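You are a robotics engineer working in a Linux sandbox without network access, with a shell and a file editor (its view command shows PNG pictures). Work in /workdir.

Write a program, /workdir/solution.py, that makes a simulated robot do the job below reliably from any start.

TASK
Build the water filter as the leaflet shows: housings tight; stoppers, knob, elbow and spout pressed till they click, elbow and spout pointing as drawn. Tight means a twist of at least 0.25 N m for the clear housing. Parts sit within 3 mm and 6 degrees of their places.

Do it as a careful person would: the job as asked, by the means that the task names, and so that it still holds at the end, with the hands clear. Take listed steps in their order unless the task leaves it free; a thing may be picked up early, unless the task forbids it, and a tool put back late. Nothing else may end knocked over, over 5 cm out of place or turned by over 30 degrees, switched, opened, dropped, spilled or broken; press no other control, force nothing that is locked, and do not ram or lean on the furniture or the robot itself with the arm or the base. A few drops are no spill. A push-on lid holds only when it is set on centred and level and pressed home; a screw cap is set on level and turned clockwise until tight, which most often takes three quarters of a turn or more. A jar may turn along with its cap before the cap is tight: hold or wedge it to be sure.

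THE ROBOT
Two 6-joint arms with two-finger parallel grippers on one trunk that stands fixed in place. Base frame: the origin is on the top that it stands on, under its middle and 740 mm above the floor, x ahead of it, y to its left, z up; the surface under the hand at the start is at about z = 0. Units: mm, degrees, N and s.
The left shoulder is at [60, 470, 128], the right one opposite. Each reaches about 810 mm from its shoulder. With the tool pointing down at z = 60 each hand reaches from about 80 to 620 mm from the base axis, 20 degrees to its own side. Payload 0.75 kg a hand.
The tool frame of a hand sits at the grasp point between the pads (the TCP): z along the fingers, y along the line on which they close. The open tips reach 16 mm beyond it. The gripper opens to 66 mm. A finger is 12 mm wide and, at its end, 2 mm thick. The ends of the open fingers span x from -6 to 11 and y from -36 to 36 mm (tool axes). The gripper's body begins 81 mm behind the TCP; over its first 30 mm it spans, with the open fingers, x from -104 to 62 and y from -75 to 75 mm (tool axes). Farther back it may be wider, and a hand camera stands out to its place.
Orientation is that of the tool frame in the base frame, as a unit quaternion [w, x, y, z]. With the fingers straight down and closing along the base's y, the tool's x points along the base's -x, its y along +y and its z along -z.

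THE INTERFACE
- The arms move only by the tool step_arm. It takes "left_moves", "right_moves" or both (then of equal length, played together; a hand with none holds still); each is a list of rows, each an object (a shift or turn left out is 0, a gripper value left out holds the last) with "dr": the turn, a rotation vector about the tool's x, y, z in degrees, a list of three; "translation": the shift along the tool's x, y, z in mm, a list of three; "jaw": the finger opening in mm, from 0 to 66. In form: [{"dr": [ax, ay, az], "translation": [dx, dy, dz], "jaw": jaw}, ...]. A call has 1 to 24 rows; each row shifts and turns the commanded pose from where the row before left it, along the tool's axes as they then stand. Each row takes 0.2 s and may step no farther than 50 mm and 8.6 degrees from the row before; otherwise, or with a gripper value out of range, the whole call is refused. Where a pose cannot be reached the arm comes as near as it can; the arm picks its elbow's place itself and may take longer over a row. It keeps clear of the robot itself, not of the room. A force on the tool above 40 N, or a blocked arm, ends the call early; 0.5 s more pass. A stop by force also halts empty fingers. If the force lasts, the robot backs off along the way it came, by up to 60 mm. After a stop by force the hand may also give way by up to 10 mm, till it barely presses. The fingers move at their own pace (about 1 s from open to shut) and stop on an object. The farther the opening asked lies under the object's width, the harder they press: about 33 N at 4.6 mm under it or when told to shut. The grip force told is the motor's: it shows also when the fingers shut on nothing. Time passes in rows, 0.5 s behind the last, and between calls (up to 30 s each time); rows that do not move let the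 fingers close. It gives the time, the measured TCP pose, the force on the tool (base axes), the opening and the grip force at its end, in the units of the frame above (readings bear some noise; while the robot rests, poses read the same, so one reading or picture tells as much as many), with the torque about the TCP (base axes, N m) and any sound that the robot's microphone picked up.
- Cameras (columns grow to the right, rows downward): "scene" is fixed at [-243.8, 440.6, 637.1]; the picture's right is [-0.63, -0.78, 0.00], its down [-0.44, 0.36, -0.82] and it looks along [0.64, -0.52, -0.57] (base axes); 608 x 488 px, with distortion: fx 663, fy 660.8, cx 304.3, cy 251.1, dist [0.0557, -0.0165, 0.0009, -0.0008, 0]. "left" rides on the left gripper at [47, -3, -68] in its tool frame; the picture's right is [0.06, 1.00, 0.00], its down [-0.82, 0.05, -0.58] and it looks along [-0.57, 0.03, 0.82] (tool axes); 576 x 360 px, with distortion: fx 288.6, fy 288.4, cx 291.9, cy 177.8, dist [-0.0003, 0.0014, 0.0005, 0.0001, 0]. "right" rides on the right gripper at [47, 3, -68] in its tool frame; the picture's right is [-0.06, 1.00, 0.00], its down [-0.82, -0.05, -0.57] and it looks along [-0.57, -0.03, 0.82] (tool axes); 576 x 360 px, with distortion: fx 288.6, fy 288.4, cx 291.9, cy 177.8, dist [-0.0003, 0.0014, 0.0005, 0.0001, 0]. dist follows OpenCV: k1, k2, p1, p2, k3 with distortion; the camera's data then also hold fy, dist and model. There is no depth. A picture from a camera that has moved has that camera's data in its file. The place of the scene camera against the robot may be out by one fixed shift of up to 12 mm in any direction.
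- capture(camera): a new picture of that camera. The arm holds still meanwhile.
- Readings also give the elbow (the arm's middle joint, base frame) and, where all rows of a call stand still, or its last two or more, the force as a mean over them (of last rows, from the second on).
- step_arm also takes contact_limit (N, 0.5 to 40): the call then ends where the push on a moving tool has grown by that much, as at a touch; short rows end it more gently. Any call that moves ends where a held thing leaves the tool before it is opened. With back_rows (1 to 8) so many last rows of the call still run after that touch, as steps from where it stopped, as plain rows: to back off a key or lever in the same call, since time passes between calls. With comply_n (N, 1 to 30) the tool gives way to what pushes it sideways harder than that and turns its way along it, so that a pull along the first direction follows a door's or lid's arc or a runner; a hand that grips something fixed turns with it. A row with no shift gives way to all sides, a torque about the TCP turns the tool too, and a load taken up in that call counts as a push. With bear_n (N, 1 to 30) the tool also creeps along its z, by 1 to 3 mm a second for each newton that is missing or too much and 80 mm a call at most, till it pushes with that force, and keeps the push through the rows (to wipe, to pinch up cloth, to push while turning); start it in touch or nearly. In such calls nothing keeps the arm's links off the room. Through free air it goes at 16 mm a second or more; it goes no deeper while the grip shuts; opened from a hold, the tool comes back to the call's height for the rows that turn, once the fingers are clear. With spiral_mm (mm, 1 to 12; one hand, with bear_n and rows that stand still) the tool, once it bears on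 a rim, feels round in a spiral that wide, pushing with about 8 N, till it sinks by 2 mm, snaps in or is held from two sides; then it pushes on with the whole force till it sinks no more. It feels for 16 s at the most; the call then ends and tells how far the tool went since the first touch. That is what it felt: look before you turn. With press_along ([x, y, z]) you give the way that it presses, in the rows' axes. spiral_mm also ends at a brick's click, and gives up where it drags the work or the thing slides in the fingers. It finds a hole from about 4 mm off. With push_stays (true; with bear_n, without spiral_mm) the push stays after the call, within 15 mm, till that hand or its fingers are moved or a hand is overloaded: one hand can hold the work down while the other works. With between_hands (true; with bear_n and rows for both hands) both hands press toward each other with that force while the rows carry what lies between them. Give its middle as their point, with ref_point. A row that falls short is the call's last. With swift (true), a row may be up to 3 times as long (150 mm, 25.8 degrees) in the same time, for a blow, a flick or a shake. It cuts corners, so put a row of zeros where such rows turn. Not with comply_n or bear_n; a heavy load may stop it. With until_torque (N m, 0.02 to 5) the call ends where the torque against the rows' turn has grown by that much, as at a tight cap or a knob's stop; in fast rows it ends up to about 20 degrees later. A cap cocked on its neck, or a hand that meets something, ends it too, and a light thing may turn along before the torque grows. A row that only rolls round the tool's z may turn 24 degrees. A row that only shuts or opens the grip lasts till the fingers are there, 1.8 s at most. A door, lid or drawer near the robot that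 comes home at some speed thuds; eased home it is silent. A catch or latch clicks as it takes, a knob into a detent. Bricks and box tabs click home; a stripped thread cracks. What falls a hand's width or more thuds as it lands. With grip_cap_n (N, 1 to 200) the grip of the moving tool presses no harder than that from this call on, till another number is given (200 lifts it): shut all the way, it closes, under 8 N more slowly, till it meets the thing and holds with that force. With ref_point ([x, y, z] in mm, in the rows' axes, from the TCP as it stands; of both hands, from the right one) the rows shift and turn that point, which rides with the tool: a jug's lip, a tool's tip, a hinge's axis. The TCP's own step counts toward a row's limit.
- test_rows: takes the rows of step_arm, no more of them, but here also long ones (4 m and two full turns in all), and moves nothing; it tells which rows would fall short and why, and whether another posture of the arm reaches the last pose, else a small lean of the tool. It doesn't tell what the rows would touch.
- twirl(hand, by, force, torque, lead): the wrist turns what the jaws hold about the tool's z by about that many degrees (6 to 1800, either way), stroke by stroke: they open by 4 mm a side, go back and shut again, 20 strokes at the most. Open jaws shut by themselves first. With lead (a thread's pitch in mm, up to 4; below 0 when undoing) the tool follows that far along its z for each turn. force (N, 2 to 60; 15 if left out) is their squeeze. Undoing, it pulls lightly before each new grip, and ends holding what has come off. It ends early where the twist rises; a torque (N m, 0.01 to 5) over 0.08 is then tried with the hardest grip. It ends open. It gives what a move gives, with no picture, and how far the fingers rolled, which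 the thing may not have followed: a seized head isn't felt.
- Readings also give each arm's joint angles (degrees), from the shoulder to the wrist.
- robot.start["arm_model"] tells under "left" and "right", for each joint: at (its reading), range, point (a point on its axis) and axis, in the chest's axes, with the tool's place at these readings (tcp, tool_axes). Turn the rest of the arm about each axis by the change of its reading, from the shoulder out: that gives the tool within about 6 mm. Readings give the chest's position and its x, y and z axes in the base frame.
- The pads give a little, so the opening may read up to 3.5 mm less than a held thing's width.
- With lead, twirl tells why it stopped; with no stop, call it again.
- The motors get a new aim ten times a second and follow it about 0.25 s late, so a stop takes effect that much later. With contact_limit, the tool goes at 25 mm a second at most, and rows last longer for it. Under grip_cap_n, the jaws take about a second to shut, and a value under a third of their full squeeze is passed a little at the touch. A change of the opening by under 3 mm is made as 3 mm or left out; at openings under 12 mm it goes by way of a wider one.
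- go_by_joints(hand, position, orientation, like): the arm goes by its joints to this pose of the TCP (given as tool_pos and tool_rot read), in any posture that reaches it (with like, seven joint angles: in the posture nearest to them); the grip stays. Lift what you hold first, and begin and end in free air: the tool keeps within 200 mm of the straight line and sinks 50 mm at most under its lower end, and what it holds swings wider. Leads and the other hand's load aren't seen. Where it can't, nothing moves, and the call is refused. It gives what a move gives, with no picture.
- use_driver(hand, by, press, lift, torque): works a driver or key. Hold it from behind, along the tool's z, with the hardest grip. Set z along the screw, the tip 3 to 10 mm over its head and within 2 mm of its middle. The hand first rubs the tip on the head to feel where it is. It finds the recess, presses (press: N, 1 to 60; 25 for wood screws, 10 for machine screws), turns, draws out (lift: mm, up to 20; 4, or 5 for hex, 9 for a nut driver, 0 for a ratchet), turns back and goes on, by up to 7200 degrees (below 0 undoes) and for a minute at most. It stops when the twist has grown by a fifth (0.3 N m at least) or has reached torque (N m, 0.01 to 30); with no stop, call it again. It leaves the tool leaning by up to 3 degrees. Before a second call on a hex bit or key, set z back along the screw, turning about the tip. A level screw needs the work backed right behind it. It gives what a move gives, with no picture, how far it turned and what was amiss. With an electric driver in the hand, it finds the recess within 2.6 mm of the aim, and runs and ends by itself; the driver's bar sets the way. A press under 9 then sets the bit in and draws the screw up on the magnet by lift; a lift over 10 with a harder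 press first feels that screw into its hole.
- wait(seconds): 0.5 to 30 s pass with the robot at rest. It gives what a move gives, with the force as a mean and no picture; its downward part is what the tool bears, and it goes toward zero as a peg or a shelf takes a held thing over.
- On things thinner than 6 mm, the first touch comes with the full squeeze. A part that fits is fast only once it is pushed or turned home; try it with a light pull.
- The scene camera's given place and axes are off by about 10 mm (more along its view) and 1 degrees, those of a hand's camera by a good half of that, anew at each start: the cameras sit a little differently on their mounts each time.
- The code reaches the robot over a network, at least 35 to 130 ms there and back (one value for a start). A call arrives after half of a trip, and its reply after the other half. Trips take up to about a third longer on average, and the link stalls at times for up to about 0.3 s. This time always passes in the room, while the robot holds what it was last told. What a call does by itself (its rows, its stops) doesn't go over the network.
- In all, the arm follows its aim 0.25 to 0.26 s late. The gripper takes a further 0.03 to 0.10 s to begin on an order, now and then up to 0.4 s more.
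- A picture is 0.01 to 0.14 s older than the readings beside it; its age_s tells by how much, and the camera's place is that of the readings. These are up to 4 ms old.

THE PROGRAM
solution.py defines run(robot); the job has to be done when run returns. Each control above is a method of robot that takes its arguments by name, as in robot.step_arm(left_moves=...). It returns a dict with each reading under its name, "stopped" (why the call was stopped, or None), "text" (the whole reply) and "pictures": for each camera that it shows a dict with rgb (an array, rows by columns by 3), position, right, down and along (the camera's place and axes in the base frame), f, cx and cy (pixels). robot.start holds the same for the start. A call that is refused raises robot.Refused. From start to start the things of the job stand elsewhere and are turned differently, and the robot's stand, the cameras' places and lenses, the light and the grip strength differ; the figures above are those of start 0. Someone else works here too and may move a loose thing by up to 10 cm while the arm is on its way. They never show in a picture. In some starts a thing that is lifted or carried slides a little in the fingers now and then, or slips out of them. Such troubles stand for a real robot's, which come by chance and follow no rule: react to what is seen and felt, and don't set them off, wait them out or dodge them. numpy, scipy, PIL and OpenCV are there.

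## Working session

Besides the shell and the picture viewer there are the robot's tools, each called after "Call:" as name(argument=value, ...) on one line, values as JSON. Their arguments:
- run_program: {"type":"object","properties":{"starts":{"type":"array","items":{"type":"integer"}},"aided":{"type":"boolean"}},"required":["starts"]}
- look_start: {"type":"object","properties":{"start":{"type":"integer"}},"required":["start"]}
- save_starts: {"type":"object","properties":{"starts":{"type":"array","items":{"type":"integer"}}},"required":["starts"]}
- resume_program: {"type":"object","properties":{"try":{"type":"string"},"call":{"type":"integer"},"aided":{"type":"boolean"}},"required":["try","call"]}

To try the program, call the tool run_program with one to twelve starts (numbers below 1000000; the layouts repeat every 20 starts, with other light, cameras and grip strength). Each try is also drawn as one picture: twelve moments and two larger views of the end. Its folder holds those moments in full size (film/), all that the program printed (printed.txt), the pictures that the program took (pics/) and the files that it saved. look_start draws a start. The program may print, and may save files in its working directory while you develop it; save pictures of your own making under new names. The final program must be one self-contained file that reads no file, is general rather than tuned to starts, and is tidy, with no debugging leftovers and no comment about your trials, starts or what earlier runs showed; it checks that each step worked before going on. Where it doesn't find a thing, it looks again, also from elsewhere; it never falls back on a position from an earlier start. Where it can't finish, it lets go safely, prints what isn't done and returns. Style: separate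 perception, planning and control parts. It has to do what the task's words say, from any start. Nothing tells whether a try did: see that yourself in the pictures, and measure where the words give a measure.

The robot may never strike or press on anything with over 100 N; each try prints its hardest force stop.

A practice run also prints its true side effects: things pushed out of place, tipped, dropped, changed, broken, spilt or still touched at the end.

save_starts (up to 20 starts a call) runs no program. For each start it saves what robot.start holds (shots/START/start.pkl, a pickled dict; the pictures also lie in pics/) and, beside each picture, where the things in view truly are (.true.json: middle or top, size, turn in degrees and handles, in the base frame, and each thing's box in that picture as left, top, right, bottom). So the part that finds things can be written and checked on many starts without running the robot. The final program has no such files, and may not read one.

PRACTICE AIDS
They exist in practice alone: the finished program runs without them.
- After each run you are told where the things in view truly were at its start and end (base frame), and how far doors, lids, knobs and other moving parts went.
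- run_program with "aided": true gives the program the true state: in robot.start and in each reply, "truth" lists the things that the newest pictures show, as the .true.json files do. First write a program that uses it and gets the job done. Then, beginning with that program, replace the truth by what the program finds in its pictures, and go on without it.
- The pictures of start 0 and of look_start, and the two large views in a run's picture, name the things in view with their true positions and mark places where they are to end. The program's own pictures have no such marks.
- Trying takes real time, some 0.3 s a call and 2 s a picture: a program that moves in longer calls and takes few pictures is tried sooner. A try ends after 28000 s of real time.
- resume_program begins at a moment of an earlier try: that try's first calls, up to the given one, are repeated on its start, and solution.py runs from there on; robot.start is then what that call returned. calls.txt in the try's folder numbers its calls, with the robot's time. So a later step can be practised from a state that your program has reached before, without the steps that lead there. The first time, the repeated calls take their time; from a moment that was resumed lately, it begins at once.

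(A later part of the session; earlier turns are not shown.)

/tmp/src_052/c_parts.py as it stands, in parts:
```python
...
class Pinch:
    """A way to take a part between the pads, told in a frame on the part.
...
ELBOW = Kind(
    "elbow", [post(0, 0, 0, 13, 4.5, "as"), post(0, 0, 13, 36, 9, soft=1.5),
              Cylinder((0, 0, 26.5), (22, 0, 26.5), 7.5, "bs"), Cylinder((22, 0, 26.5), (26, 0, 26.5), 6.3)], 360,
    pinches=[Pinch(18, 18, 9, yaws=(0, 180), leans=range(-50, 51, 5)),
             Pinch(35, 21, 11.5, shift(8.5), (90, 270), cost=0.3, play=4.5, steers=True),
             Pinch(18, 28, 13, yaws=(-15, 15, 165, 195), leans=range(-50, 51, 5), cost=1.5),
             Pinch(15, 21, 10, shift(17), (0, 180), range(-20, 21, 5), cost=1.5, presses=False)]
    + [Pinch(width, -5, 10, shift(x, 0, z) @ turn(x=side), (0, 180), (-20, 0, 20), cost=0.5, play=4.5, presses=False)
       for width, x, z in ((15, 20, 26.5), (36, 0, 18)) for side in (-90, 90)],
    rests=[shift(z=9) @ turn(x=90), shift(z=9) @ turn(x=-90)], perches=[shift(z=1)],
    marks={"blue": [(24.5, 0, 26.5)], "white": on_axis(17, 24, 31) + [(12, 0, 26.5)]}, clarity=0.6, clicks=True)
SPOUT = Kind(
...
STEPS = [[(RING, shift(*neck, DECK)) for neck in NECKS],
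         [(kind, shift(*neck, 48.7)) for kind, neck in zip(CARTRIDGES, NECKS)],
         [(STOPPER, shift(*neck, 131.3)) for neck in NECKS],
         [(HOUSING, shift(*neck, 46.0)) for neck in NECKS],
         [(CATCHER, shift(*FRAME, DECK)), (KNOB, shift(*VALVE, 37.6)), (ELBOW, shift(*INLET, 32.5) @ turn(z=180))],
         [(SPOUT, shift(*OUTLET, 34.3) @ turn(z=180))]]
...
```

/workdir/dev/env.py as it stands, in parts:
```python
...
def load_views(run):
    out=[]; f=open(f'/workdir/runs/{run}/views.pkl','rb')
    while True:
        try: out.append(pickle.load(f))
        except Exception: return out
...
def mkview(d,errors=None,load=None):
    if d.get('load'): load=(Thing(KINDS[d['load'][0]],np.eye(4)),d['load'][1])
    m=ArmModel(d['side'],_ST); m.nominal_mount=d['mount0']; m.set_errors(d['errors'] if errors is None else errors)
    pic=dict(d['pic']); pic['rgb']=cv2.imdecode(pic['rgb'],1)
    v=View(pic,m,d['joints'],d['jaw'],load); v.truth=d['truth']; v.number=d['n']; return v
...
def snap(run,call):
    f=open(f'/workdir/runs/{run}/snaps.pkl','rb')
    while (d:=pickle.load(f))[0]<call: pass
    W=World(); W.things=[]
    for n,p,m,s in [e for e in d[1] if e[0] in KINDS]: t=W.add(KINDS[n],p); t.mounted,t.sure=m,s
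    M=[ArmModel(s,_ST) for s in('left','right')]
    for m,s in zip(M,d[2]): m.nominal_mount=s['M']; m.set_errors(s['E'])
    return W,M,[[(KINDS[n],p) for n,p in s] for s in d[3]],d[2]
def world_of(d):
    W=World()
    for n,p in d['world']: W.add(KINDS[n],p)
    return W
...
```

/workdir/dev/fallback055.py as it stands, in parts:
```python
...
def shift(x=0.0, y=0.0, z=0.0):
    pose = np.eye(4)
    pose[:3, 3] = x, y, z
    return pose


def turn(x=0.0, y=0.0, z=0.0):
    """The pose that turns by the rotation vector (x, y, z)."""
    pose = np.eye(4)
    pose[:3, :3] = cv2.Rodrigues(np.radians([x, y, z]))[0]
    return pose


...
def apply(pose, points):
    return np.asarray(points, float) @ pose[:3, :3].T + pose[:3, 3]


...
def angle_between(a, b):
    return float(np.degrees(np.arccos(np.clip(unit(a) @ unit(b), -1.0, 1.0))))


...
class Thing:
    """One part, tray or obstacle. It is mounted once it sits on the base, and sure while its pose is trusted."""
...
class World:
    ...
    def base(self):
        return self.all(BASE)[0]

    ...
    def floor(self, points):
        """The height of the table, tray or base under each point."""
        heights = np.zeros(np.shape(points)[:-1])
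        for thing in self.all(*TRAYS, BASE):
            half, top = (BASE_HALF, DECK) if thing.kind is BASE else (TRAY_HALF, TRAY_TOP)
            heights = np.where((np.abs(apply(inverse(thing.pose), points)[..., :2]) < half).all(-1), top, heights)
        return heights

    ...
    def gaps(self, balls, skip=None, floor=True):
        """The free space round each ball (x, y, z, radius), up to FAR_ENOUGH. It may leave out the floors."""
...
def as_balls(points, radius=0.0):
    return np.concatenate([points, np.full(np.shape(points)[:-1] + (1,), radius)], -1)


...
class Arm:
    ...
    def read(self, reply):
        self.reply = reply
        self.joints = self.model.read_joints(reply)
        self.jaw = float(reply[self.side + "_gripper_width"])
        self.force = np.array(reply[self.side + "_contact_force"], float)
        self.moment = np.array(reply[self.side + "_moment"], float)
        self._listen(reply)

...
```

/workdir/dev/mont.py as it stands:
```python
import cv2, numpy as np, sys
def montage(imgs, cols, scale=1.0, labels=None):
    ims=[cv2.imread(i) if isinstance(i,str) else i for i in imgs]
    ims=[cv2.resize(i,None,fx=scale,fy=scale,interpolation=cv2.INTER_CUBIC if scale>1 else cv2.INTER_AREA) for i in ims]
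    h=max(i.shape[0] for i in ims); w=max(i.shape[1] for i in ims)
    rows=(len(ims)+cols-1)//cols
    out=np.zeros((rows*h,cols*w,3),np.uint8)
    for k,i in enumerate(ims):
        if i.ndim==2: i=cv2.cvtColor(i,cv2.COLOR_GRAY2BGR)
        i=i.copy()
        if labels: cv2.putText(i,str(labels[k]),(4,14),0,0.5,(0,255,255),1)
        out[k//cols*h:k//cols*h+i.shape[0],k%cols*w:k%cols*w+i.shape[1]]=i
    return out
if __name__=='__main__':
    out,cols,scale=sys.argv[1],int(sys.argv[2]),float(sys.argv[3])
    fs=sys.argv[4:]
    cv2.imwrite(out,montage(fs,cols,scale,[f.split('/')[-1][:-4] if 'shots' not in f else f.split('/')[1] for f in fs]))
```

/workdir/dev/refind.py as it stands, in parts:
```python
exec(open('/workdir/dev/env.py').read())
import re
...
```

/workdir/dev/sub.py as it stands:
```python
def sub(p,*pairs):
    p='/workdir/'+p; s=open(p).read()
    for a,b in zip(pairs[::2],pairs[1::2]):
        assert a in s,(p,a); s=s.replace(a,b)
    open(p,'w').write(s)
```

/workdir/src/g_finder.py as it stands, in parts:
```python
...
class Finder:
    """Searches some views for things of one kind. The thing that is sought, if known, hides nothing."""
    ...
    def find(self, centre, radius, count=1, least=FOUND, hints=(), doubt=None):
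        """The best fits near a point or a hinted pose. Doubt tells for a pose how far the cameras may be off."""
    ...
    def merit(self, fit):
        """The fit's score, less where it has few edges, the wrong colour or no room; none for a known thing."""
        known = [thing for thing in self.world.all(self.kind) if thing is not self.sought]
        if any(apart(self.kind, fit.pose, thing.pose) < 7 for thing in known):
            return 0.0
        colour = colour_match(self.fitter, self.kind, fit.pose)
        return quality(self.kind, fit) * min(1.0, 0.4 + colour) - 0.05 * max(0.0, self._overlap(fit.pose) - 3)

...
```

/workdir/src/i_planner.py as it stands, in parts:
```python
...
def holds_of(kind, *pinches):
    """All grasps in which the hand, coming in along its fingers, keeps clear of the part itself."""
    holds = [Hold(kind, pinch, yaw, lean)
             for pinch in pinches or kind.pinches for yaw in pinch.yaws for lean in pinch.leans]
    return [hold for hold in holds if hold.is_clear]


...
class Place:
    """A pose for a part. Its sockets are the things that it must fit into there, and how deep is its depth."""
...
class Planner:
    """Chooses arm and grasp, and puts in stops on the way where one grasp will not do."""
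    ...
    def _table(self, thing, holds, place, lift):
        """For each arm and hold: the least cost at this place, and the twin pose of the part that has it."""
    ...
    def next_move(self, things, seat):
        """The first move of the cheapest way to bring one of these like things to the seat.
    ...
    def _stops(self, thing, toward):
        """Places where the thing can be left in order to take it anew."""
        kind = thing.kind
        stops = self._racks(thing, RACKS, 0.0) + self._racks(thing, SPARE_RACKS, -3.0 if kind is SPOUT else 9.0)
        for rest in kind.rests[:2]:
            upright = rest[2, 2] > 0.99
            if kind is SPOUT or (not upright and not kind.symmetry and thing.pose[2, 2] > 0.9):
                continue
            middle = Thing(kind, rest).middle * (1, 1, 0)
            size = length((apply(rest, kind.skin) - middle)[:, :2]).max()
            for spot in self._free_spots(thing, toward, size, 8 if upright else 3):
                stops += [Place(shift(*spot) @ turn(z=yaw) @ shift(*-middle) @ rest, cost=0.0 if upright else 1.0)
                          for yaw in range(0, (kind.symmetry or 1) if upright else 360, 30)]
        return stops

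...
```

```bash
cd /workdir && cat > /tmp/e3.py <<'EOF'
exec(open('/workdir/dev/sub.py').read())
sub('src/c_parts.py', '''             Pinch(15, 21, 10, shift(17), (0, 180), range(-20, 21, 5), cost=1.5, presses=False)]
''', '''             Pinch(15, 21, 10, shift(17), (0, 180), range(-20, 21, 5), cost=1.5, presses=False),
             Pinch(35, 5.5, 11.5, shift(8.5, 0, 36) @ turn(x=180), (90, 270), cost=3.0, play=4.5, presses=False)]
''', '''    rests=[shift(z=9) @ turn(x=90), shift(z=9) @ turn(x=-90)], perches=[shift(z=1)],
''', '''    rests=[shift(z=9) @ turn(x=90), shift(z=9) @ turn(x=-90), shift(z=37.9) @ turn(y=167)], perches=[shift(z=1)],
''')
EOF
python3 /tmp/e3.py; cat > /tmp/t2.py <<'EOF'
exec(open('/workdir/dev/env.py').read())
V=load_views('057_start270')
for a,c,r,least in ((91,[269,58,20],200,LIKELY),(94,[190,86,10],30,FOUND),(107,[257,44,20],200,LIKELY),(110,[149,100,15],30,FOUND)):
    W=world_of(V[a]); th=W.all(ELBOW)[0]
    vs=[mkview(V[n]) for n in range(a,a+3)]
    t=time.time(); F=Finder(W,ELBOW,vs,th); fs=F.find(np.array(c,float),r,2,least)
    print(a,[(round(F.merit(f),2),Thing(ELBOW,f.pose).middle,round(angle_between(f.pose[:3,2],UP))) for f in fs],round(time.time()-t,1),[(t['centre'],t['tilt']) for t in V[a]['truth'] if 'elbow' in t['name']])
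    if r==30 and fs:
        W,M,steps,_=snap('057_start270',838); th=W.all(ELBOW)[0]; th.pose=fs[0].pose; P=Planner(W,M)
        seat=Place(W.base.pose@STEPS[4][2][1],[W.base])
        for k in range(5):
            t=time.time(); m=P.next_move([th],seat); print('   ',m.side,m.hold.pinch.width,m.hold.pinch.cost,m.hold.lean,round(m.cost,1),m.end[:3,3],round(angle_between(m.end[:3,2],UP)),round(time.time()-t,1)); th.pose=m.end
            if m.place is seat: break
EOF
python3 /tmp/t2.py; python3 - <<'EOF'
import glob,re,collections
C=collections.Counter(); N=collections.Counter()
for f in sorted(glob.glob('/workdir/runs/0[345]*/log.txt')):
    last=''
    for l in open(f):
        if 'MOVE' in l: last=l.split()[2]; N[last]+=1
        if 'left the tool' in l: C[last]+=1; print(f.split('/')[3],last,end='; ')
print(C,N)
EOF
```

```text
91 [(0.94, array([189.12,  87.23,  18.33]), 167)] 1.6 [([192.0, 87.0, 18.0], 167)]
94 [(0.92, array([189.83,  87.16,  18.37]), 167)] 1.1 [([192.0, 87.0, 18.0], 167)]
030_start8 housing; 031_start13 housing; 031_start17 housing; 031_start17 housing; 031_start18 ring; 031_start18 orange; 031_start18 housing; 031_start18 housing; 031_start2 housing; 031_start9 housing; 032_start30 ring; 032_start30 ring; 032_start30 ring; 032_start34 housing; 032_start38 orange; 033_start39 spout; 036_start23 spout; 036_start23 spout; 036_start23 spout; 036_start23 spout; 036_start23 spout; 036_start23 spout; 036_start23 spout; 036_start23 spout; 036_start23 spout; 036_start23 spout; 039_start30 spout; 039_start31 spout; 039_start37 spout; 040_start90 ring; 040_start90 spout; 040_start94 housing; 040_start97 spout; 041_start80 spout; 042_start121 spout; 042_start126 spout; Counter({'spout': 19, 'housing': 10, 'ring': 5, 'orange': 2}) Counter({'elbow': 288, 'ring':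 253, 'stopper': 250, 'housing': 247, 'spout': 167, 'drip': 123, 'knob': 92, 'orange': 86, 'white': 79, 'black': 78})Traceback (most recent call last):
  File "/tmp/t2.py", line 12, in <module>
    t=time.time(); m=P.next_move([th],seat); print('   ',m.side,m.hold.pinch.width,m.hold.pinch.cost,m.hold.lean,round(m.cost,1),m.end[:3,3],round(angle_between(m.end[:3,2],UP)),round(time.time()-t,1)); th.pose=m.end
                     ~~~~~~~~~~~^^^^^^^^^^^
  File "/workdir/src/i_planner.py", line 238, in next_move
    return best if best.cost < OUT_OF_QUESTION else self._make_room(best.thing, seat)
                                                    ~~~~~~~~~~~~~~~^^^^^^^^^^^^^^^^^^
  File "/workdir/src/i_planner.py", line 255, in _make_room
    raise NoWay(f"no grasp brings the {thing.kind.name} to its seat")
NoWay: no grasp brings the elbow to its seat
```

```bash
cd /workdir && cat > /tmp/t3.py <<'EOF'
exec(open('/workdir/dev/env.py').read())
W,M,steps,_=snap('057_start270',838); th=W.all(ELBOW)[0]; P=Planner(W,M)
seat=Place(W.base.pose@STEPS[4][2][1],[W.base])
H=holds_of(ELBOW); print([(h.lean) for h in H if h.pinch.cost==3.0])
rng=np.random.default_rng(1)
cases=[((190,87),-148+180),((149,100),-55+180)]+[(rng.uniform((150,-450),(480,250)),rng.uniform(0,360)) for _ in range(14)]
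for xy,yaw in cases:
    rest=ELBOW.rests[2]; fl=float(W.floor(np.r_[xy,0.]))
    th.pose=shift(*xy,fl)@turn(z=yaw+180)@shift(*Thing(ELBOW,rest).middle*(-1,-1,0))@rest
    g=W.gaps(as_balls(apply(th.pose,ELBOW.skin)),th,False).min()
    if g<0 and fl<30: continue
    c,_=P._table(th,H,Place(th.pose),0.0)
    ok=[(k//len(H),H[k%len(H)].pinch.cost,H[k%len(H)].lean,round(c[k],1)) for k in np.flatnonzero(c<1e5)]
    t=time.time()
    try: m=P.next_move([th],seat); r=(m.thing.kind.name,m.side,m.hold.pinch.cost,m.hold.lean,round(m.cost,1))
    except NoWay as e: r='NOWAY'
    print(np.round(xy),round(yaw),fl,round(g),r,round(time.time()-t,1),[(o[0],o[2]) for o in ok])
EOF
python3 /tmp/t3.py 2>&1 | sed 's/np.int64//g;s/np.float64//g'
```

```text
[-90, -80, -70, -60, -50, -40, -30, -20, -10, 0, 10, 20, 30, 40, 50, 60, 70, 80, 90, -90, -80, -70, -60, -50, -40, -30, -20, -10, 0, 10, 20, 30, 40, 50, 60, 70, 80, 90]
[190  87] 32 0.0 30 NOWAY 36.8 [((0), 10), ((0), 20), ((1), 10), ((1), 20)]
[149 100] 125 0.0 30 ('elbow', 'left', 3.0, -40, (56.7)) 17.7 [((0), 10), ((0), 20), ((0), 30), ((0), 40), ((0), 50), ((0), 60), ((0), -40), ((0), -30), ((0), -20), ((0), -10), ((0), 0), ((0), 10), ((0), 20)]
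[ 423. -164.] 198 32.0 0 ('elbow', 'right', 3.0, -40, (53.3)) 17.7 [((1), -50), ((1), -40), ((1), -30), ((1), 30), ((1), 40), ((1), 50)]
[159.  77.] 194 0.0 30 ('elbow', 'left', 3.0, -40, (58.4)) 16.9 [((0), -30), ((0), -20), ((0), -10), ((0), 0), ((0), 10), ((0), 20), ((0), 30), ((0), 40), ((0), -40), ((0), -30), ((0), -20), ((0), -10), ((0), 0), ((0), 10), ((0), 20), ((1), -30), ((1), -20), ((1), -10), ((1), 10), ((1), 20), ((1), 30)]
[ 300. -356.] 145 4.0 24 ('elbow', 'right', 3.0, -40, (50.4)) 16.5 [((1), -10), ((1), -40), ((1), -30), ((1), -20), ((1), -10), ((1), 0), ((1), 10), ((1), 20), ((1), 40)]
[ 217. -266.] 270 0.0 30 ('elbow', 'right', 3.0, -40, (52.3)) 16.4 [((1), -40), ((1), -30), ((1), -20), ((1), -10), ((1), 0), ((1), 10), ((1), 20), ((1), 30), ((1), -30), ((1), -20), ((1), -10), ((1), 0), ((1), 10), ((1), 20), ((1), 30), ((1), 40)]
[ 243. -110.] 353 0.0 22 ('elbow', 'right', 3.0, -40, (51.3)) 16.9 [((1), 30), ((1), 40), ((1), 50), ((1), 60), ((1), -40), ((1), -30), ((1), -20), ((1), -10)]
[467.  57.] 195 0.0 30 ('elbow', 'left', 3.0, -40, (56.5)) 16.9 [((0), 0), ((0), 10), ((0), 20), ((0), 30), ((0), 40), ((0), 50), ((0), 60), ((0), -40), ((0), -30), ((0), -20), ((0), -10), ((0), 0)]
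[ 320. -369.] 224 4.0 30 ('elbow', 'right', 3.0, -40, (51.3)) 17.0 [((1), -20), ((1), -10), ((1), 0), ((1), 10), ((1), 20), ((1), 30), ((1), 40), ((1), 50), ((1), -50), ((1), -40), ((1), -30), ((1), -20), ((1), -10), ((1), 0), ((1), 10), ((1), 20)]
[406. -21.] 330 32.0 -6 NOWAY 35.4 []
[163. -80.] 165 0.0 30 ('elbow', 'right', 3.0, -40, (53.9)) 17.8 [((0), 10), ((0), -10), ((1), -40), ((1), -30), ((1), -20), ((1), -10), ((1), 0), ((1), 10), ((1), -10), ((1), 0), ((1), 10), ((1), 20), ((1), 30), ((1), 40)]
[171.  -1.] 307 0.0 4 NOWAY 35.7 []
```

```bash
cd /workdir && cat > /tmp/e4.py <<'EOF'
exec(open('/workdir/dev/sub.py').read())
sub('src/i_planner.py', '''        """Places where the thing can be left in order to take it anew."""
''', '''        """Places where the thing can be left in order to take it anew. One that stands on its head may stay so."""
''', '''        for rest in kind.rests[:2]:
''', '''        for rest in kind.rests if thing.pose[2, 2] < -0.9 else kind.rests[:2]:
''')
sub('src/i_planner.py','''        for rest in kind.rests if thing.pose[2, 2] < -0.9 else kind.rests[:2]:
''','''        for rest in kind.rests[:2] + [rest for rest in kind.rests if max(rest[2, 2], thing.pose[2, 2]) < -0.9]:
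''')
EOF
python3 /tmp/e4.py; sed -i 's/range(14)/range(0)/' /tmp/t3.py; python3 /tmp/t3.py 2>&1 | sed 's/np.int64//g;s/np.float64//g' | cut -c1-120; cat dev/refind.py | head -40; cat dev/exp.py; cat dev/stub.py
```

```text
[-90, -80, -70, -60, -50, -40, -30, -20, -10, 0, 10, 20, 30, 40, 50, 60, 70, 80, 90, -90, -80, -70, -60, -50, -40, -30, 
[190  87] 32 0.0 30 ('elbow', 'left', 3.0, 10, (65.7)) 20.2 [((0), 10), ((0), 20), ((1), 10), ((1), 20)]
[149 100] 125 0.0 30 ('elbow', 'left', 3.0, -40, (56.7)) 22.0 [((0), 10), ((0), 20), ((0), 30), ((0), 40), ((0), 50), ((
exec(open('/workdir/dev/env.py').read())
import re
part=int(sys.argv[1]); skip=sys.argv[2:]; n=0
for r in sorted(os.listdir('/workdir/runs'))[part::2]:
    if int(r[:3])<38 or r=='049_start215' or not os.path.exists(f'/workdir/runs/{r}/views.pkl'): continue
    V={d['n']:d for d in load_views(r)}; L=open(f'/workdir/runs/{r}/log.txt').read().split('\n')
    for i,l in enumerate(L):
        m=re.search(r"find v(\d+) r30 ([a-z ]+) \['([\d.]+) +\[(.*?)\] y(\S+) t(\d+)",l)
        if not m or m[2] in skip or 'tray' in m[2] or m[2]=='base': continue
        k=int(m[1]); kind=KINDS[m[2]]; c=np.array(m[4].split(),float)
        try:
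            W=world_of(V[k]); t=min(W.all(kind),key=lambda t:length(t.middle-c)); vs=[mkview(V[j]) for j in (k-2,k-1,k) if V[j]['tag']=='look_at']
        except Exception as e: continue
        F=Finder(W,kind,vs,t); f=F.find(t.middle,30,hints=[t.pose]+[s for s in W.seats(kind) if apart(kind,s,t.pose)<15]); n+=1
        if not f: print(r,l,'-> NONE',flush=True); continue
        mid=Thing(kind,f[0].pose).middle; tilt=angle_between(f[0].pose[:3,2],UP)
        if length(mid-c)>2 or abs(tilt-float(m[6]))>6: print(r,l,'->',f'{F.merit(f[0]):.2f}',mid,round(tilt),[x[x.find('TRUE'):] for x in L[i:i+4] if 'EXAMINE' in x][:1],flush=True)
print('done',n)
import glob as _glob, os as _os
_os.environ['OPENBLAS_NUM_THREADS'] = '1'
for _f in sorted(_glob.glob('/workdir/src/*.py')) + ['/workdir/dev/rec.py', '/workdir/dev/exp.py']:
    exec(compile(open(_f).read(), _f, 'exec'))
```

```bash
cd /workdir && cp dev/stub.py solution.py && (timeout 550 python3 dev/refind.py 0 spout stopper ring housing knob "drip catcher" "white cartridge" "black cartridge" "orange cartridge" > /tmp/r0.txt 2>&1 & timeout 550 python3 dev/refind.py 1 spout stopper ring housing knob "drip catcher" "white cartridge" "black cartridge" "orange cartridge" > /tmp/r1.txt 2>&1; wait); cat /tmp/r0.txt /tmp/r1.txt | cut -c1-220
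```

```text
052_start241 [640]   find v70 r30 elbow ['0.74  [ 372.9 -341.3   15.2] y-54 t94'] -> 0.76 [ 386.51 -331.61   13.05] 90 ['TRUE [ 379. -332.   14.] y-55.0 t90']
done 87
057_start270 [838]   find v96 r30 elbow ['0.71  [191.6  78.8   7. ] y-148 t64'] -> 0.93 [189.83  87.14  18.37] 167 ['TRUE [192.  87.  18.] y-148.0 t167']
done 93
```

Call:
run_program(starts=[268,270,154,280,288,290,294,281], aided=true)

```text
start 268: the program ran to its end; ended at 1528 s after 986 calls; force stops 0; side effects: none; picture: runs/058_start268/film.png
truly, at the start (base frame, mm): filter base middle [320.0, -92.0, 33.0], turned 96.0 degrees; seal ring middle [316.0, 324.0, 14.0], turned -90.0 degrees; sediment cartridge middle [493.0, 156.0, 49.0], turned -90.0 degrees; seal ring middle [316.0, 240.0, 14.0], turned -90.0 degrees; carbon cartridge middle [493.0, 324.0, 49.0], turned -90.0 degrees; seal ring middle [316.0, 156.0, 14.0], turned -90.0 degrees; ceramic cartridge middle [493.0, 240.0, 49.0], turned -90.0 degrees; drip catcher middle [321.0, -421.0, 14.0], turned 69.0 degrees; green stopper middle [413.0, 324.0, 13.0], turned -90.0 degrees; clear housing middle [496.0, -316.0, 72.0], turned -90.0 degrees; green stopper middle [429.0, 273.0, 13.0], turned -175.0 degrees; clear housing middle [496.0, -400.0, 72.0], turned -90.0 degrees; green stopper middle [414.0, 119.0, 13.0], turned 113.0 degrees; clear housing middle [496.0, -484.0, 72.0], turned -90.0 degrees; valve knob middle [374.0, -305.0, 13.0], turned 161.0 degrees; spout middle [410.0, -444.0, 80.0], turned -90.0 degrees
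truly, at the end (base frame, mm): filter base middle [320.0, -91.0, 33.0], turned 95.0 degrees; seal ring middle [277.0, 0.0, 35.0], turned 23.0 degrees; sediment cartridge middle [295.0, -189.0, 94.0], turned 156.0 degrees; seal ring middle [285.0, -94.0, 35.0], turned 19.0 degrees; carbon cartridge middle [286.0, -94.0, 94.0], turned -131.0 degrees; seal ring middle [295.0, -189.0, 35.0], turned 110.0 degrees; ceramic cartridge middle [277.0, 0.0, 94.0], turned -115.0 degrees; drip catcher middle [360.0, -58.0, 42.0], turned -85.0 degrees; clear housing middle [277.0, 0.0, 105.0], turned -58.0 degrees; green stopper middle [286.0, -94.0, 140.0], turned -24.0 degrees; clear housing middle [286.0, -94.0, 105.0], turned 121.0 degrees; green stopper middle [295.0, -189.0, 140.0], turned -118.0 degrees; clear housing middle [295.0, -189.0, 105.0], turned 15.0 degrees; inlet elbow middle [376.0, -213.0, 52.0], turned 96.0 degrees; valve knob middle [369.0, -139.0, 46.0], turned -132.0 degrees; spout middle [357.0, -11.0, 110.0], turned 96.0 degrees

start 270: the program ran to its end; ended at 1633 s after 933 calls; force stops 0; side effects: none; picture: runs/058_start270/film.png
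truly, at the start (base frame, mm): filter base middle [345.0, -45.0, 33.0], turned 150.0 degrees; seal ring middle [301.0, 395.0, 14.0], turned -88.0 degrees; sediment cartridge middle [484.0, 233.0, 49.0], turned -88.0 degrees; seal ring middle [304.0, 311.0, 14.0], turned -88.0 degrees; carbon cartridge middle [478.0, 401.0, 49.0], turned -88.0 degrees; seal ring middle [307.0, 227.0, 14.0], turned -88.0 degrees; ceramic cartridge middle [481.0, 317.0, 49.0], turned -88.0 degrees; drip catcher middle [329.0, -247.0, 14.0], turned -2.0 degrees; green stopper middle [398.0, 398.0, 13.0], turned -88.0 degrees; clear housing middle [496.0, -266.0, 72.0], turned -90.0 degrees; green stopper middle [374.0, 269.0, 13.0], turned 8.0 degrees; clear housing middle [496.0, -350.0, 72.0], turned -90.0 degrees; green stopper middle [416.0, 266.0, 13.0], turned -22.0 degrees; clear housing middle [496.0, -434.0, 72.0], turned -90.0 degrees; inlet elbow middle [434.0, -281.0, 12.0], turned 6.0 degrees; valve knob middle [368.0, -386.0, 13.0], turned 167.0 degrees
truly, at the end (base frame, mm): filter base middle [344.0, -43.0, 33.0], turned 150.0 degrees; seal ring middle [246.0, -25.0, 34.0], turned 18.0 degrees; sediment cartridge middle [409.0, -121.0, 94.0], turned 136.0 degrees; seal ring middle [327.0, -73.0, 35.0], turned 16.0 degrees; carbon cartridge middle [327.0, -72.0, 94.0], turned -133.0 degrees; seal ring middle [409.0, -121.0, 34.0], turned 48.0 degrees; ceramic cartridge middle [245.0, -25.0, 94.0], turned -132.0 degrees; drip catcher middle [340.0, 10.0, 42.0], turned -30.0 degrees; green stopper middle [409.0, -121.0, 140.0], turned -148.0 degrees; clear housing middle [327.0, -73.0, 105.0], turned -80.0 degrees; clear housing middle [245.0, -25.0, 105.0],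 turned -6.0 degrees; green stopper middle [245.0, -25.0, 140.0], turned -65.0 degrees; clear housing middle [409.0, -120.0, 105.0], turned -170.0 degrees; inlet elbow middle [476.0, -68.0, 52.0], turned 150.0 degrees; valve knob middle [411.0, -31.0, 46.0], turned 2.0 degrees; spout middle [301.0, 34.0, 110.0], turned 152.0 degrees

start 154: the program ran to its end; ended at 1451 s after 887 calls; force stops 0; side effects: none; picture: runs/058_start154/film.png
truly, at the start (base frame, mm): filter base middle [344.0, -196.0, 33.0], turned 91.0 degrees; seal ring middle [316.0, 224.0, 14.0], turned -90.0 degrees; sediment cartridge middle [493.0, 56.0, 49.0], turned -90.0 degrees; seal ring middle [316.0, 140.0, 14.0], turned -90.0 degrees; carbon cartridge middle [493.0, 224.0, 49.0], turned -90.0 degrees; seal ring middle [316.0, 56.0, 14.0], turned -90.0 degrees; ceramic cartridge middle [493.0, 140.0, 49.0], turned -90.0 degrees; drip catcher middle [330.0, -562.0, 14.0], turned 127.0 degrees; green stopper middle [413.0, 224.0, 13.0], turned -90.0 degrees; clear housing middle [496.0, -416.0, 72.0], turned -90.0 degrees; green stopper middle [379.0, 95.0, 13.0], turned 102.0 degrees; clear housing middle [496.0, -500.0, 72.0], turned -90.0 degrees; green stopper middle [446.0, 101.0, 13.0], turned -100.0 degrees; clear housing middle [496.0, -584.0, 72.0], turned -90.0 degrees; inlet elbow middle [301.0, -400.0, 12.0], turned 70.0 degrees; valve knob middle [336.0, -456.0, 13.0], turned -84.0 degrees
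truly, at the end (base frame, mm): filter base middle [344.0, -195.0, 33.0], turned 91.0 degrees; seal ring middle [309.0, -100.0, 35.0], turned 77.0 degrees; sediment cartridge middle [311.0, -291.0, 94.0], turned 76.0 degrees; seal ring middle [310.0, -197.0, 35.0], turned 106.0 degrees; carbon cartridge middle [310.0, -196.0, 94.0], turned -59.0 degrees; seal ring middle [311.0, -291.0, 35.0], turned 105.0 degrees; ceramic cartridge middle [308.0, -101.0, 94.0], turned -119.0 degrees; drip catcher middle [388.0, -165.0, 42.0], turned 91.0 degrees; clear housing middle [310.0, -196.0, 105.0], turned 60.0 degrees; green stopper middle [311.0, -291.0, 140.0], turned 89.0 degrees; clear housing middle [312.0, -291.0, 105.0], turned 103.0 degrees; clear housing middle [308.0, -101.0, 105.0], turned -123.0 degrees; inlet elbow middle [390.0, -321.0, 52.0], turned 91.0 degrees; valve knob middle [389.0, -247.0, 46.0], turned 157.0 degrees; spout middle [388.0, -119.0, 110.0], turned 93.0 degrees; parts tray middle [396.0, -500.0, 12.0], turned -90.0 degrees

start 280: the program ran to its end; ended at 1575 s after 940 calls; force stops 0; side effects: none; picture: runs/058_start280/film.png
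truly, at the start (base frame, mm): filter base middle [365.0, -134.0, 33.0], turned 110.0 degrees; seal ring middle [316.0, 274.0, 14.0], turned -90.0 degrees; sediment cartridge middle [493.0, 106.0, 49.0], turned -90.0 degrees; seal ring middle [316.0, 190.0, 14.0], turned -90.0 degrees; carbon cartridge middle [493.0, 274.0, 49.0], turned -90.0 degrees; seal ring middle [316.0, 106.0, 14.0], turned -90.0 degrees; ceramic cartridge middle [493.0, 190.0, 49.0], turned -90.0 degrees; drip catcher middle [354.0, -493.0, 14.0], turned -111.0 degrees; green stopper middle [413.0, 274.0, 13.0], turned -90.0 degrees; clear housing middle [496.0, -366.0, 72.0], turned -90.0 degrees; green stopper middle [379.0, 174.0, 13.0], turned -43.0 degrees; clear housing middle [496.0, -450.0, 72.0], turned -90.0 degrees; green stopper middle [402.0, 233.0, 13.0], turned 163.0 degrees; clear housing middle [496.0, -534.0, 72.0], turned -90.0 degrees; inlet elbow middle [383.0, -362.0, 12.0], turned 178.0 degrees; valve knob middle [313.0, -375.0, 13.0], turned -90.0 degrees
truly, at the end (base frame, mm): filter base middle [367.0, -133.0, 33.0], turned 109.0 degrees; seal ring middle [302.0, -55.0, 35.0], turned 80.0 degrees; sediment cartridge middle [366.0, -234.0, 94.0], turned 130.0 degrees; seal ring middle [334.0, -144.0, 35.0], turned 153.0 degrees; carbon cartridge middle [334.0, -145.0, 94.0], turned -145.0 degrees; seal ring middle [366.0, -234.0, 35.0], turned 124.0 degrees; ceramic cartridge middle [302.0, -55.0, 94.0], turned -176.0 degrees; drip catcher middle [398.0, -91.0, 42.0], turned -71.0 degrees; clear housing middle [303.0, -55.0, 105.0], turned -15.0 degrees; clear housing middle [366.0, -234.0, 105.0], turned -148.0 degrees; green stopper middle [334.0, -145.0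, 140.0], turned 19.0 degrees; clear housing middle [334.0, -145.0, 105.0], turned -78.0 degrees; inlet elbow middle [450.0, -238.0, 52.0], turned 109.0 degrees; valve knob middle [425.0, -168.0, 46.0], turned -71.0 degrees; spout middle [384.0, -47.0, 110.0], turned 110.0 degrees; parts tray middle [396.0, -450.0, 12.0], turned -90.0 degrees

start 288: the program ran to its end; ended at 1382 s after 835 calls; force stops 0; side effects: none; picture: runs/058_start288/film.png
truly, at the start (base frame, mm): filter base middle [320.0, -92.0, 33.0], turned 96.0 degrees; seal ring middle [316.0, 324.0, 14.0], turned -90.0 degrees; sediment cartridge middle [493.0, 156.0, 49.0], turned -90.0 degrees; seal ring middle [316.0, 240.0, 14.0], turned -90.0 degrees; carbon cartridge middle [493.0, 324.0, 49.0], turned -90.0 degrees; seal ring middle [316.0, 156.0, 14.0], turned -90.0 degrees; ceramic cartridge middle [493.0, 240.0, 49.0], turned -90.0 degrees; drip catcher middle [321.0, -421.0, 14.0], turned 69.0 degrees; green stopper middle [413.0, 324.0, 13.0], turned -90.0 degrees; clear housing middle [496.0, -316.0, 72.0], turned -90.0 degrees; green stopper middle [429.0, 273.0, 13.0], turned -175.0 degrees; clear housing middle [496.0, -400.0, 72.0], turned -90.0 degrees; green stopper middle [414.0, 119.0, 13.0], turned 113.0 degrees; clear housing middle [496.0, -484.0, 72.0], turned -90.0 degrees; inlet elbow middle [419.0, -305.0, 12.0], turned 77.0 degrees; valve knob middle [374.0, -305.0, 13.0], turned 161.0 degrees
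truly, at the end (base frame, mm): filter base middle [320.0, -92.0, 33.0], turned 95.0 degrees; seal ring middle [277.0, 0.0, 35.0], turned 20.0 degrees; sediment cartridge middle [294.0, -189.0, 94.0], turned 154.0 degrees; seal ring middle [286.0, -95.0, 35.0], turned 19.0 degrees; carbon cartridge middle [286.0, -94.0, 94.0], turned -131.0 degrees; seal ring middle [295.0, -189.0, 35.0], turned 110.0 degrees; ceramic cartridge middle [277.0, 0.0, 94.0], turned -115.0 degrees; drip catcher middle [362.0, -57.0, 42.0], turned -85.0 degrees; clear housing middle [277.0, 0.0, 105.0], turned -43.0 degrees; green stopper middle [286.0, -94.0, 140.0], turned -20.0 degrees; clear housing middle [286.0, -95.0, 105.0], turned 46.0 degrees; green stopper middle [294.0, -189.0, 140.0], turned 102.0 degrees; clear housing middle [295.0, -189.0, 105.0], turned -1.0 degrees; inlet elbow middle [376.0, -213.0, 52.0], turned 97.0 degrees; valve knob middle [368.0, -139.0, 46.0], turned -134.0 degrees; spout middle [358.0, -12.0, 110.0], turned 97.0 degrees

start 290: the program ran to its end; ended at 1572 s after 947 calls; force stops 0; side effects: none; picture: runs/058_start290/film.png
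truly, at the start (base frame, mm): filter base middle [345.0, -45.0, 33.0], turned 150.0 degrees; seal ring middle [301.0, 395.0, 14.0], turned -88.0 degrees; sediment cartridge middle [484.0, 233.0, 49.0], turned -88.0 degrees; seal ring middle [304.0, 311.0, 14.0], turned -88.0 degrees; carbon cartridge middle [478.0, 401.0, 49.0], turned -88.0 degrees; seal ring middle [307.0, 227.0, 14.0], turned -88.0 degrees; ceramic cartridge middle [481.0, 317.0, 49.0], turned -88.0 degrees; drip catcher middle [329.0, -247.0, 14.0], turned -2.0 degrees; green stopper middle [398.0, 398.0, 13.0], turned -88.0 degrees; clear housing middle [496.0, -266.0, 72.0], turned -90.0 degrees; green stopper middle [374.0, 269.0, 13.0], turned 8.0 degrees; clear housing middle [496.0, -350.0, 72.0], turned -90.0 degrees; green stopper middle [416.0, 266.0, 13.0], turned -22.0 degrees; clear housing middle [496.0, -434.0, 72.0], turned -90.0 degrees; inlet elbow middle [434.0, -281.0, 12.0], turned 6.0 degrees; valve knob middle [368.0, -386.0, 13.0], turned 167.0 degrees
truly, at the end (base frame, mm): filter base middle [343.0, -44.0, 33.0], turned 150.0 degrees; seal ring middle [244.0, -27.0, 35.0], turned 18.0 degrees; sediment cartridge middle [409.0, -121.0, 94.0], turned 136.0 degrees; seal ring middle [326.0, -74.0, 35.0], turned 62.0 degrees; carbon cartridge middle [326.0, -73.0, 94.0], turned -133.0 degrees; seal ring middle [409.0, -121.0, 35.0], turned 78.0 degrees; ceramic cartridge middle [244.0, -26.0, 94.0], turned -132.0 degrees; drip catcher middle [339.0, 9.0, 42.0], turned -30.0 degrees; green stopper middle [409.0, -121.0, 140.0], turned 75.0 degrees; clear housing middle [409.0, -121.0, 105.0], turned -93.0 degrees; green stopper middle [326.0, -73.0, 140.0], turned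 99.0 degrees; clear housing middle [244.0, -26.0, 105.0], turned -4.0 degrees; green stopper middle [244.0, -26.0, 140.0], turned -66.0 degrees; clear housing middle [326.0, -74.0, 105.0], turned -139.0 degrees; inlet elbow middle [475.0, -69.0, 52.0], turned 148.0 degrees; valve knob middle [410.0, -32.0, 46.0], turned -29.0 degrees

start 294: the program ran to its end; ended at 1399 s after 878 calls; force stops 0; side effects: none; picture: runs/058_start294/film.png
truly, at the start (base frame, mm): filter base middle [344.0, -196.0, 33.0], turned 90.0 degrees; seal ring middle [316.0, 224.0, 14.0], turned -90.0 degrees; sediment cartridge middle [493.0, 56.0, 49.0], turned -90.0 degrees; seal ring middle [316.0, 140.0, 14.0], turned -90.0 degrees; carbon cartridge middle [493.0, 224.0, 49.0], turned -90.0 degrees; seal ring middle [316.0, 56.0, 14.0], turned -90.0 degrees; ceramic cartridge middle [493.0, 140.0, 49.0], turned -90.0 degrees; drip catcher middle [330.0, -562.0, 14.0], turned 127.0 degrees; green stopper middle [413.0, 224.0, 13.0], turned -90.0 degrees; clear housing middle [496.0, -416.0, 72.0], turned -90.0 degrees; green stopper middle [379.0, 95.0, 13.0], turned 102.0 degrees; clear housing middle [496.0, -500.0, 72.0], turned -90.0 degrees; green stopper middle [446.0, 101.0, 13.0], turned -100.0 degrees; clear housing middle [496.0, -584.0, 72.0], turned -90.0 degrees; inlet elbow middle [301.0, -400.0, 12.0], turned 70.0 degrees; valve knob middle [336.0, -456.0, 13.0], turned -84.0 degrees
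truly, at the end (base frame, mm): filter base middle [344.0, -195.0, 33.0], turned 91.0 degrees; seal ring middle [309.0, -102.0, 35.0], turned 76.0 degrees; sediment cartridge middle [311.0, -291.0, 94.0], turned 75.0 degrees; seal ring middle [310.0, -196.0, 35.0], turned 105.0 degrees; carbon cartridge middle [310.0, -196.0, 94.0], turned -74.0 degrees; seal ring middle [311.0, -291.0, 35.0], turned 105.0 degrees; ceramic cartridge middle [309.0, -101.0, 94.0], turned -119.0 degrees; drip catcher middle [388.0, -164.0, 42.0], turned 91.0 degrees; clear housing middle [311.0, -291.0, 105.0], turned 58.0 degrees; green stopper middle [311.0, -291.0, 140.0], turned -122.0 degrees; clear housing middle [310.0, -196.0, 105.0], turned -137.0 degrees; green stopper middle [310.0, -196.0, 140.0], turned -116.0 degrees; clear housing middle [309.0, -101.0, 105.0], turned -123.0 degrees; inlet elbow middle [389.0, -321.0, 52.0], turned 91.0 degrees; valve knob middle [388.0, -247.0, 46.0], turned 157.0 degrees; spout middle [388.0, -119.0, 110.0], turned 92.0 degrees

start 281: the program ran to its end; ended at 1516 s after 902 calls; force stops 0; side effects: none; picture: runs/058_start281/film.png
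truly, at the start (base frame, mm): filter base middle [269.0, -112.0, 33.0], turned 153.0 degrees; seal ring middle [259.0, 275.0, 14.0], turned -90.0 degrees; sediment cartridge middle [435.0, 106.0, 49.0], turned -90.0 degrees; seal ring middle [258.0, 191.0, 14.0], turned -90.0 degrees; carbon cartridge middle [436.0, 274.0, 49.0], turned -90.0 degrees; seal ring middle [258.0, 107.0, 14.0], turned -90.0 degrees; ceramic cartridge middle [435.0, 190.0, 49.0], turned -90.0 degrees; drip catcher middle [258.0, -471.0, 14.0], turned -170.0 degrees; green stopper middle [356.0, 275.0, 13.0], turned -90.0 degrees; clear housing middle [443.0, -363.0, 72.0], turned -90.0 degrees; green stopper middle [375.0, 224.0, 13.0], turned 143.0 degrees; clear housing middle [443.0, -447.0, 72.0], turned -90.0 degrees; green stopper middle [341.0, 146.0, 13.0], turned 38.0 degrees; clear housing middle [442.0, -531.0, 72.0], turned -90.0 degrees; inlet elbow middle [379.0, -332.0, 14.0], turned -55.0 degrees; valve knob middle [294.0, -376.0, 13.0], turned -105.0 degrees
truly, at the end (base frame, mm): filter base middle [269.0, -110.0, 33.0], turned 153.0 degrees; seal ring middle [170.0, -97.0, 34.0], turned 63.0 degrees; sediment cartridge middle [338.0, -184.0, 94.0], turned -103.0 degrees; carbon cartridge middle [253.0, -140.0, 94.0], turned -132.0 degrees; seal ring middle [337.0, -185.0, 35.0], turned 122.0 degrees; ceramic cartridge middle [169.0, -97.0, 94.0], turned 167.0 degrees; drip catcher middle [263.0, -57.0, 42.0], turned 153.0 degrees; green stopper middle [169.0, -97.0, 140.0], turned 46.0 degrees; clear housing middle [338.0, -184.0, 105.0], turned 13.0 degrees; green stopper middle [253.0, -140.0, 140.0], turned -33.0 degrees; clear housing middle [169.0,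 -97.0, 105.0], turned -32.0 degrees; clear housing middle [253.0, -141.0, 105.0], turned 88.0 degrees; inlet elbow middle [402.0, -129.0, 52.0], turned 153.0 degrees; spout middle [222.0, -36.0, 110.0], turned 153.0 degrees; parts tray middle [344.0, -447.0, 12.0], turned -90.0 degrees; red towel middle [448.0, 541.0, 23.0], its own corners [[488.0, 570.0, 6.0], [494.0, 658.0, 15.0], [461.0, 527.0, 56.0], [370.0, 423.0, 1.0]], 20% lying open
```

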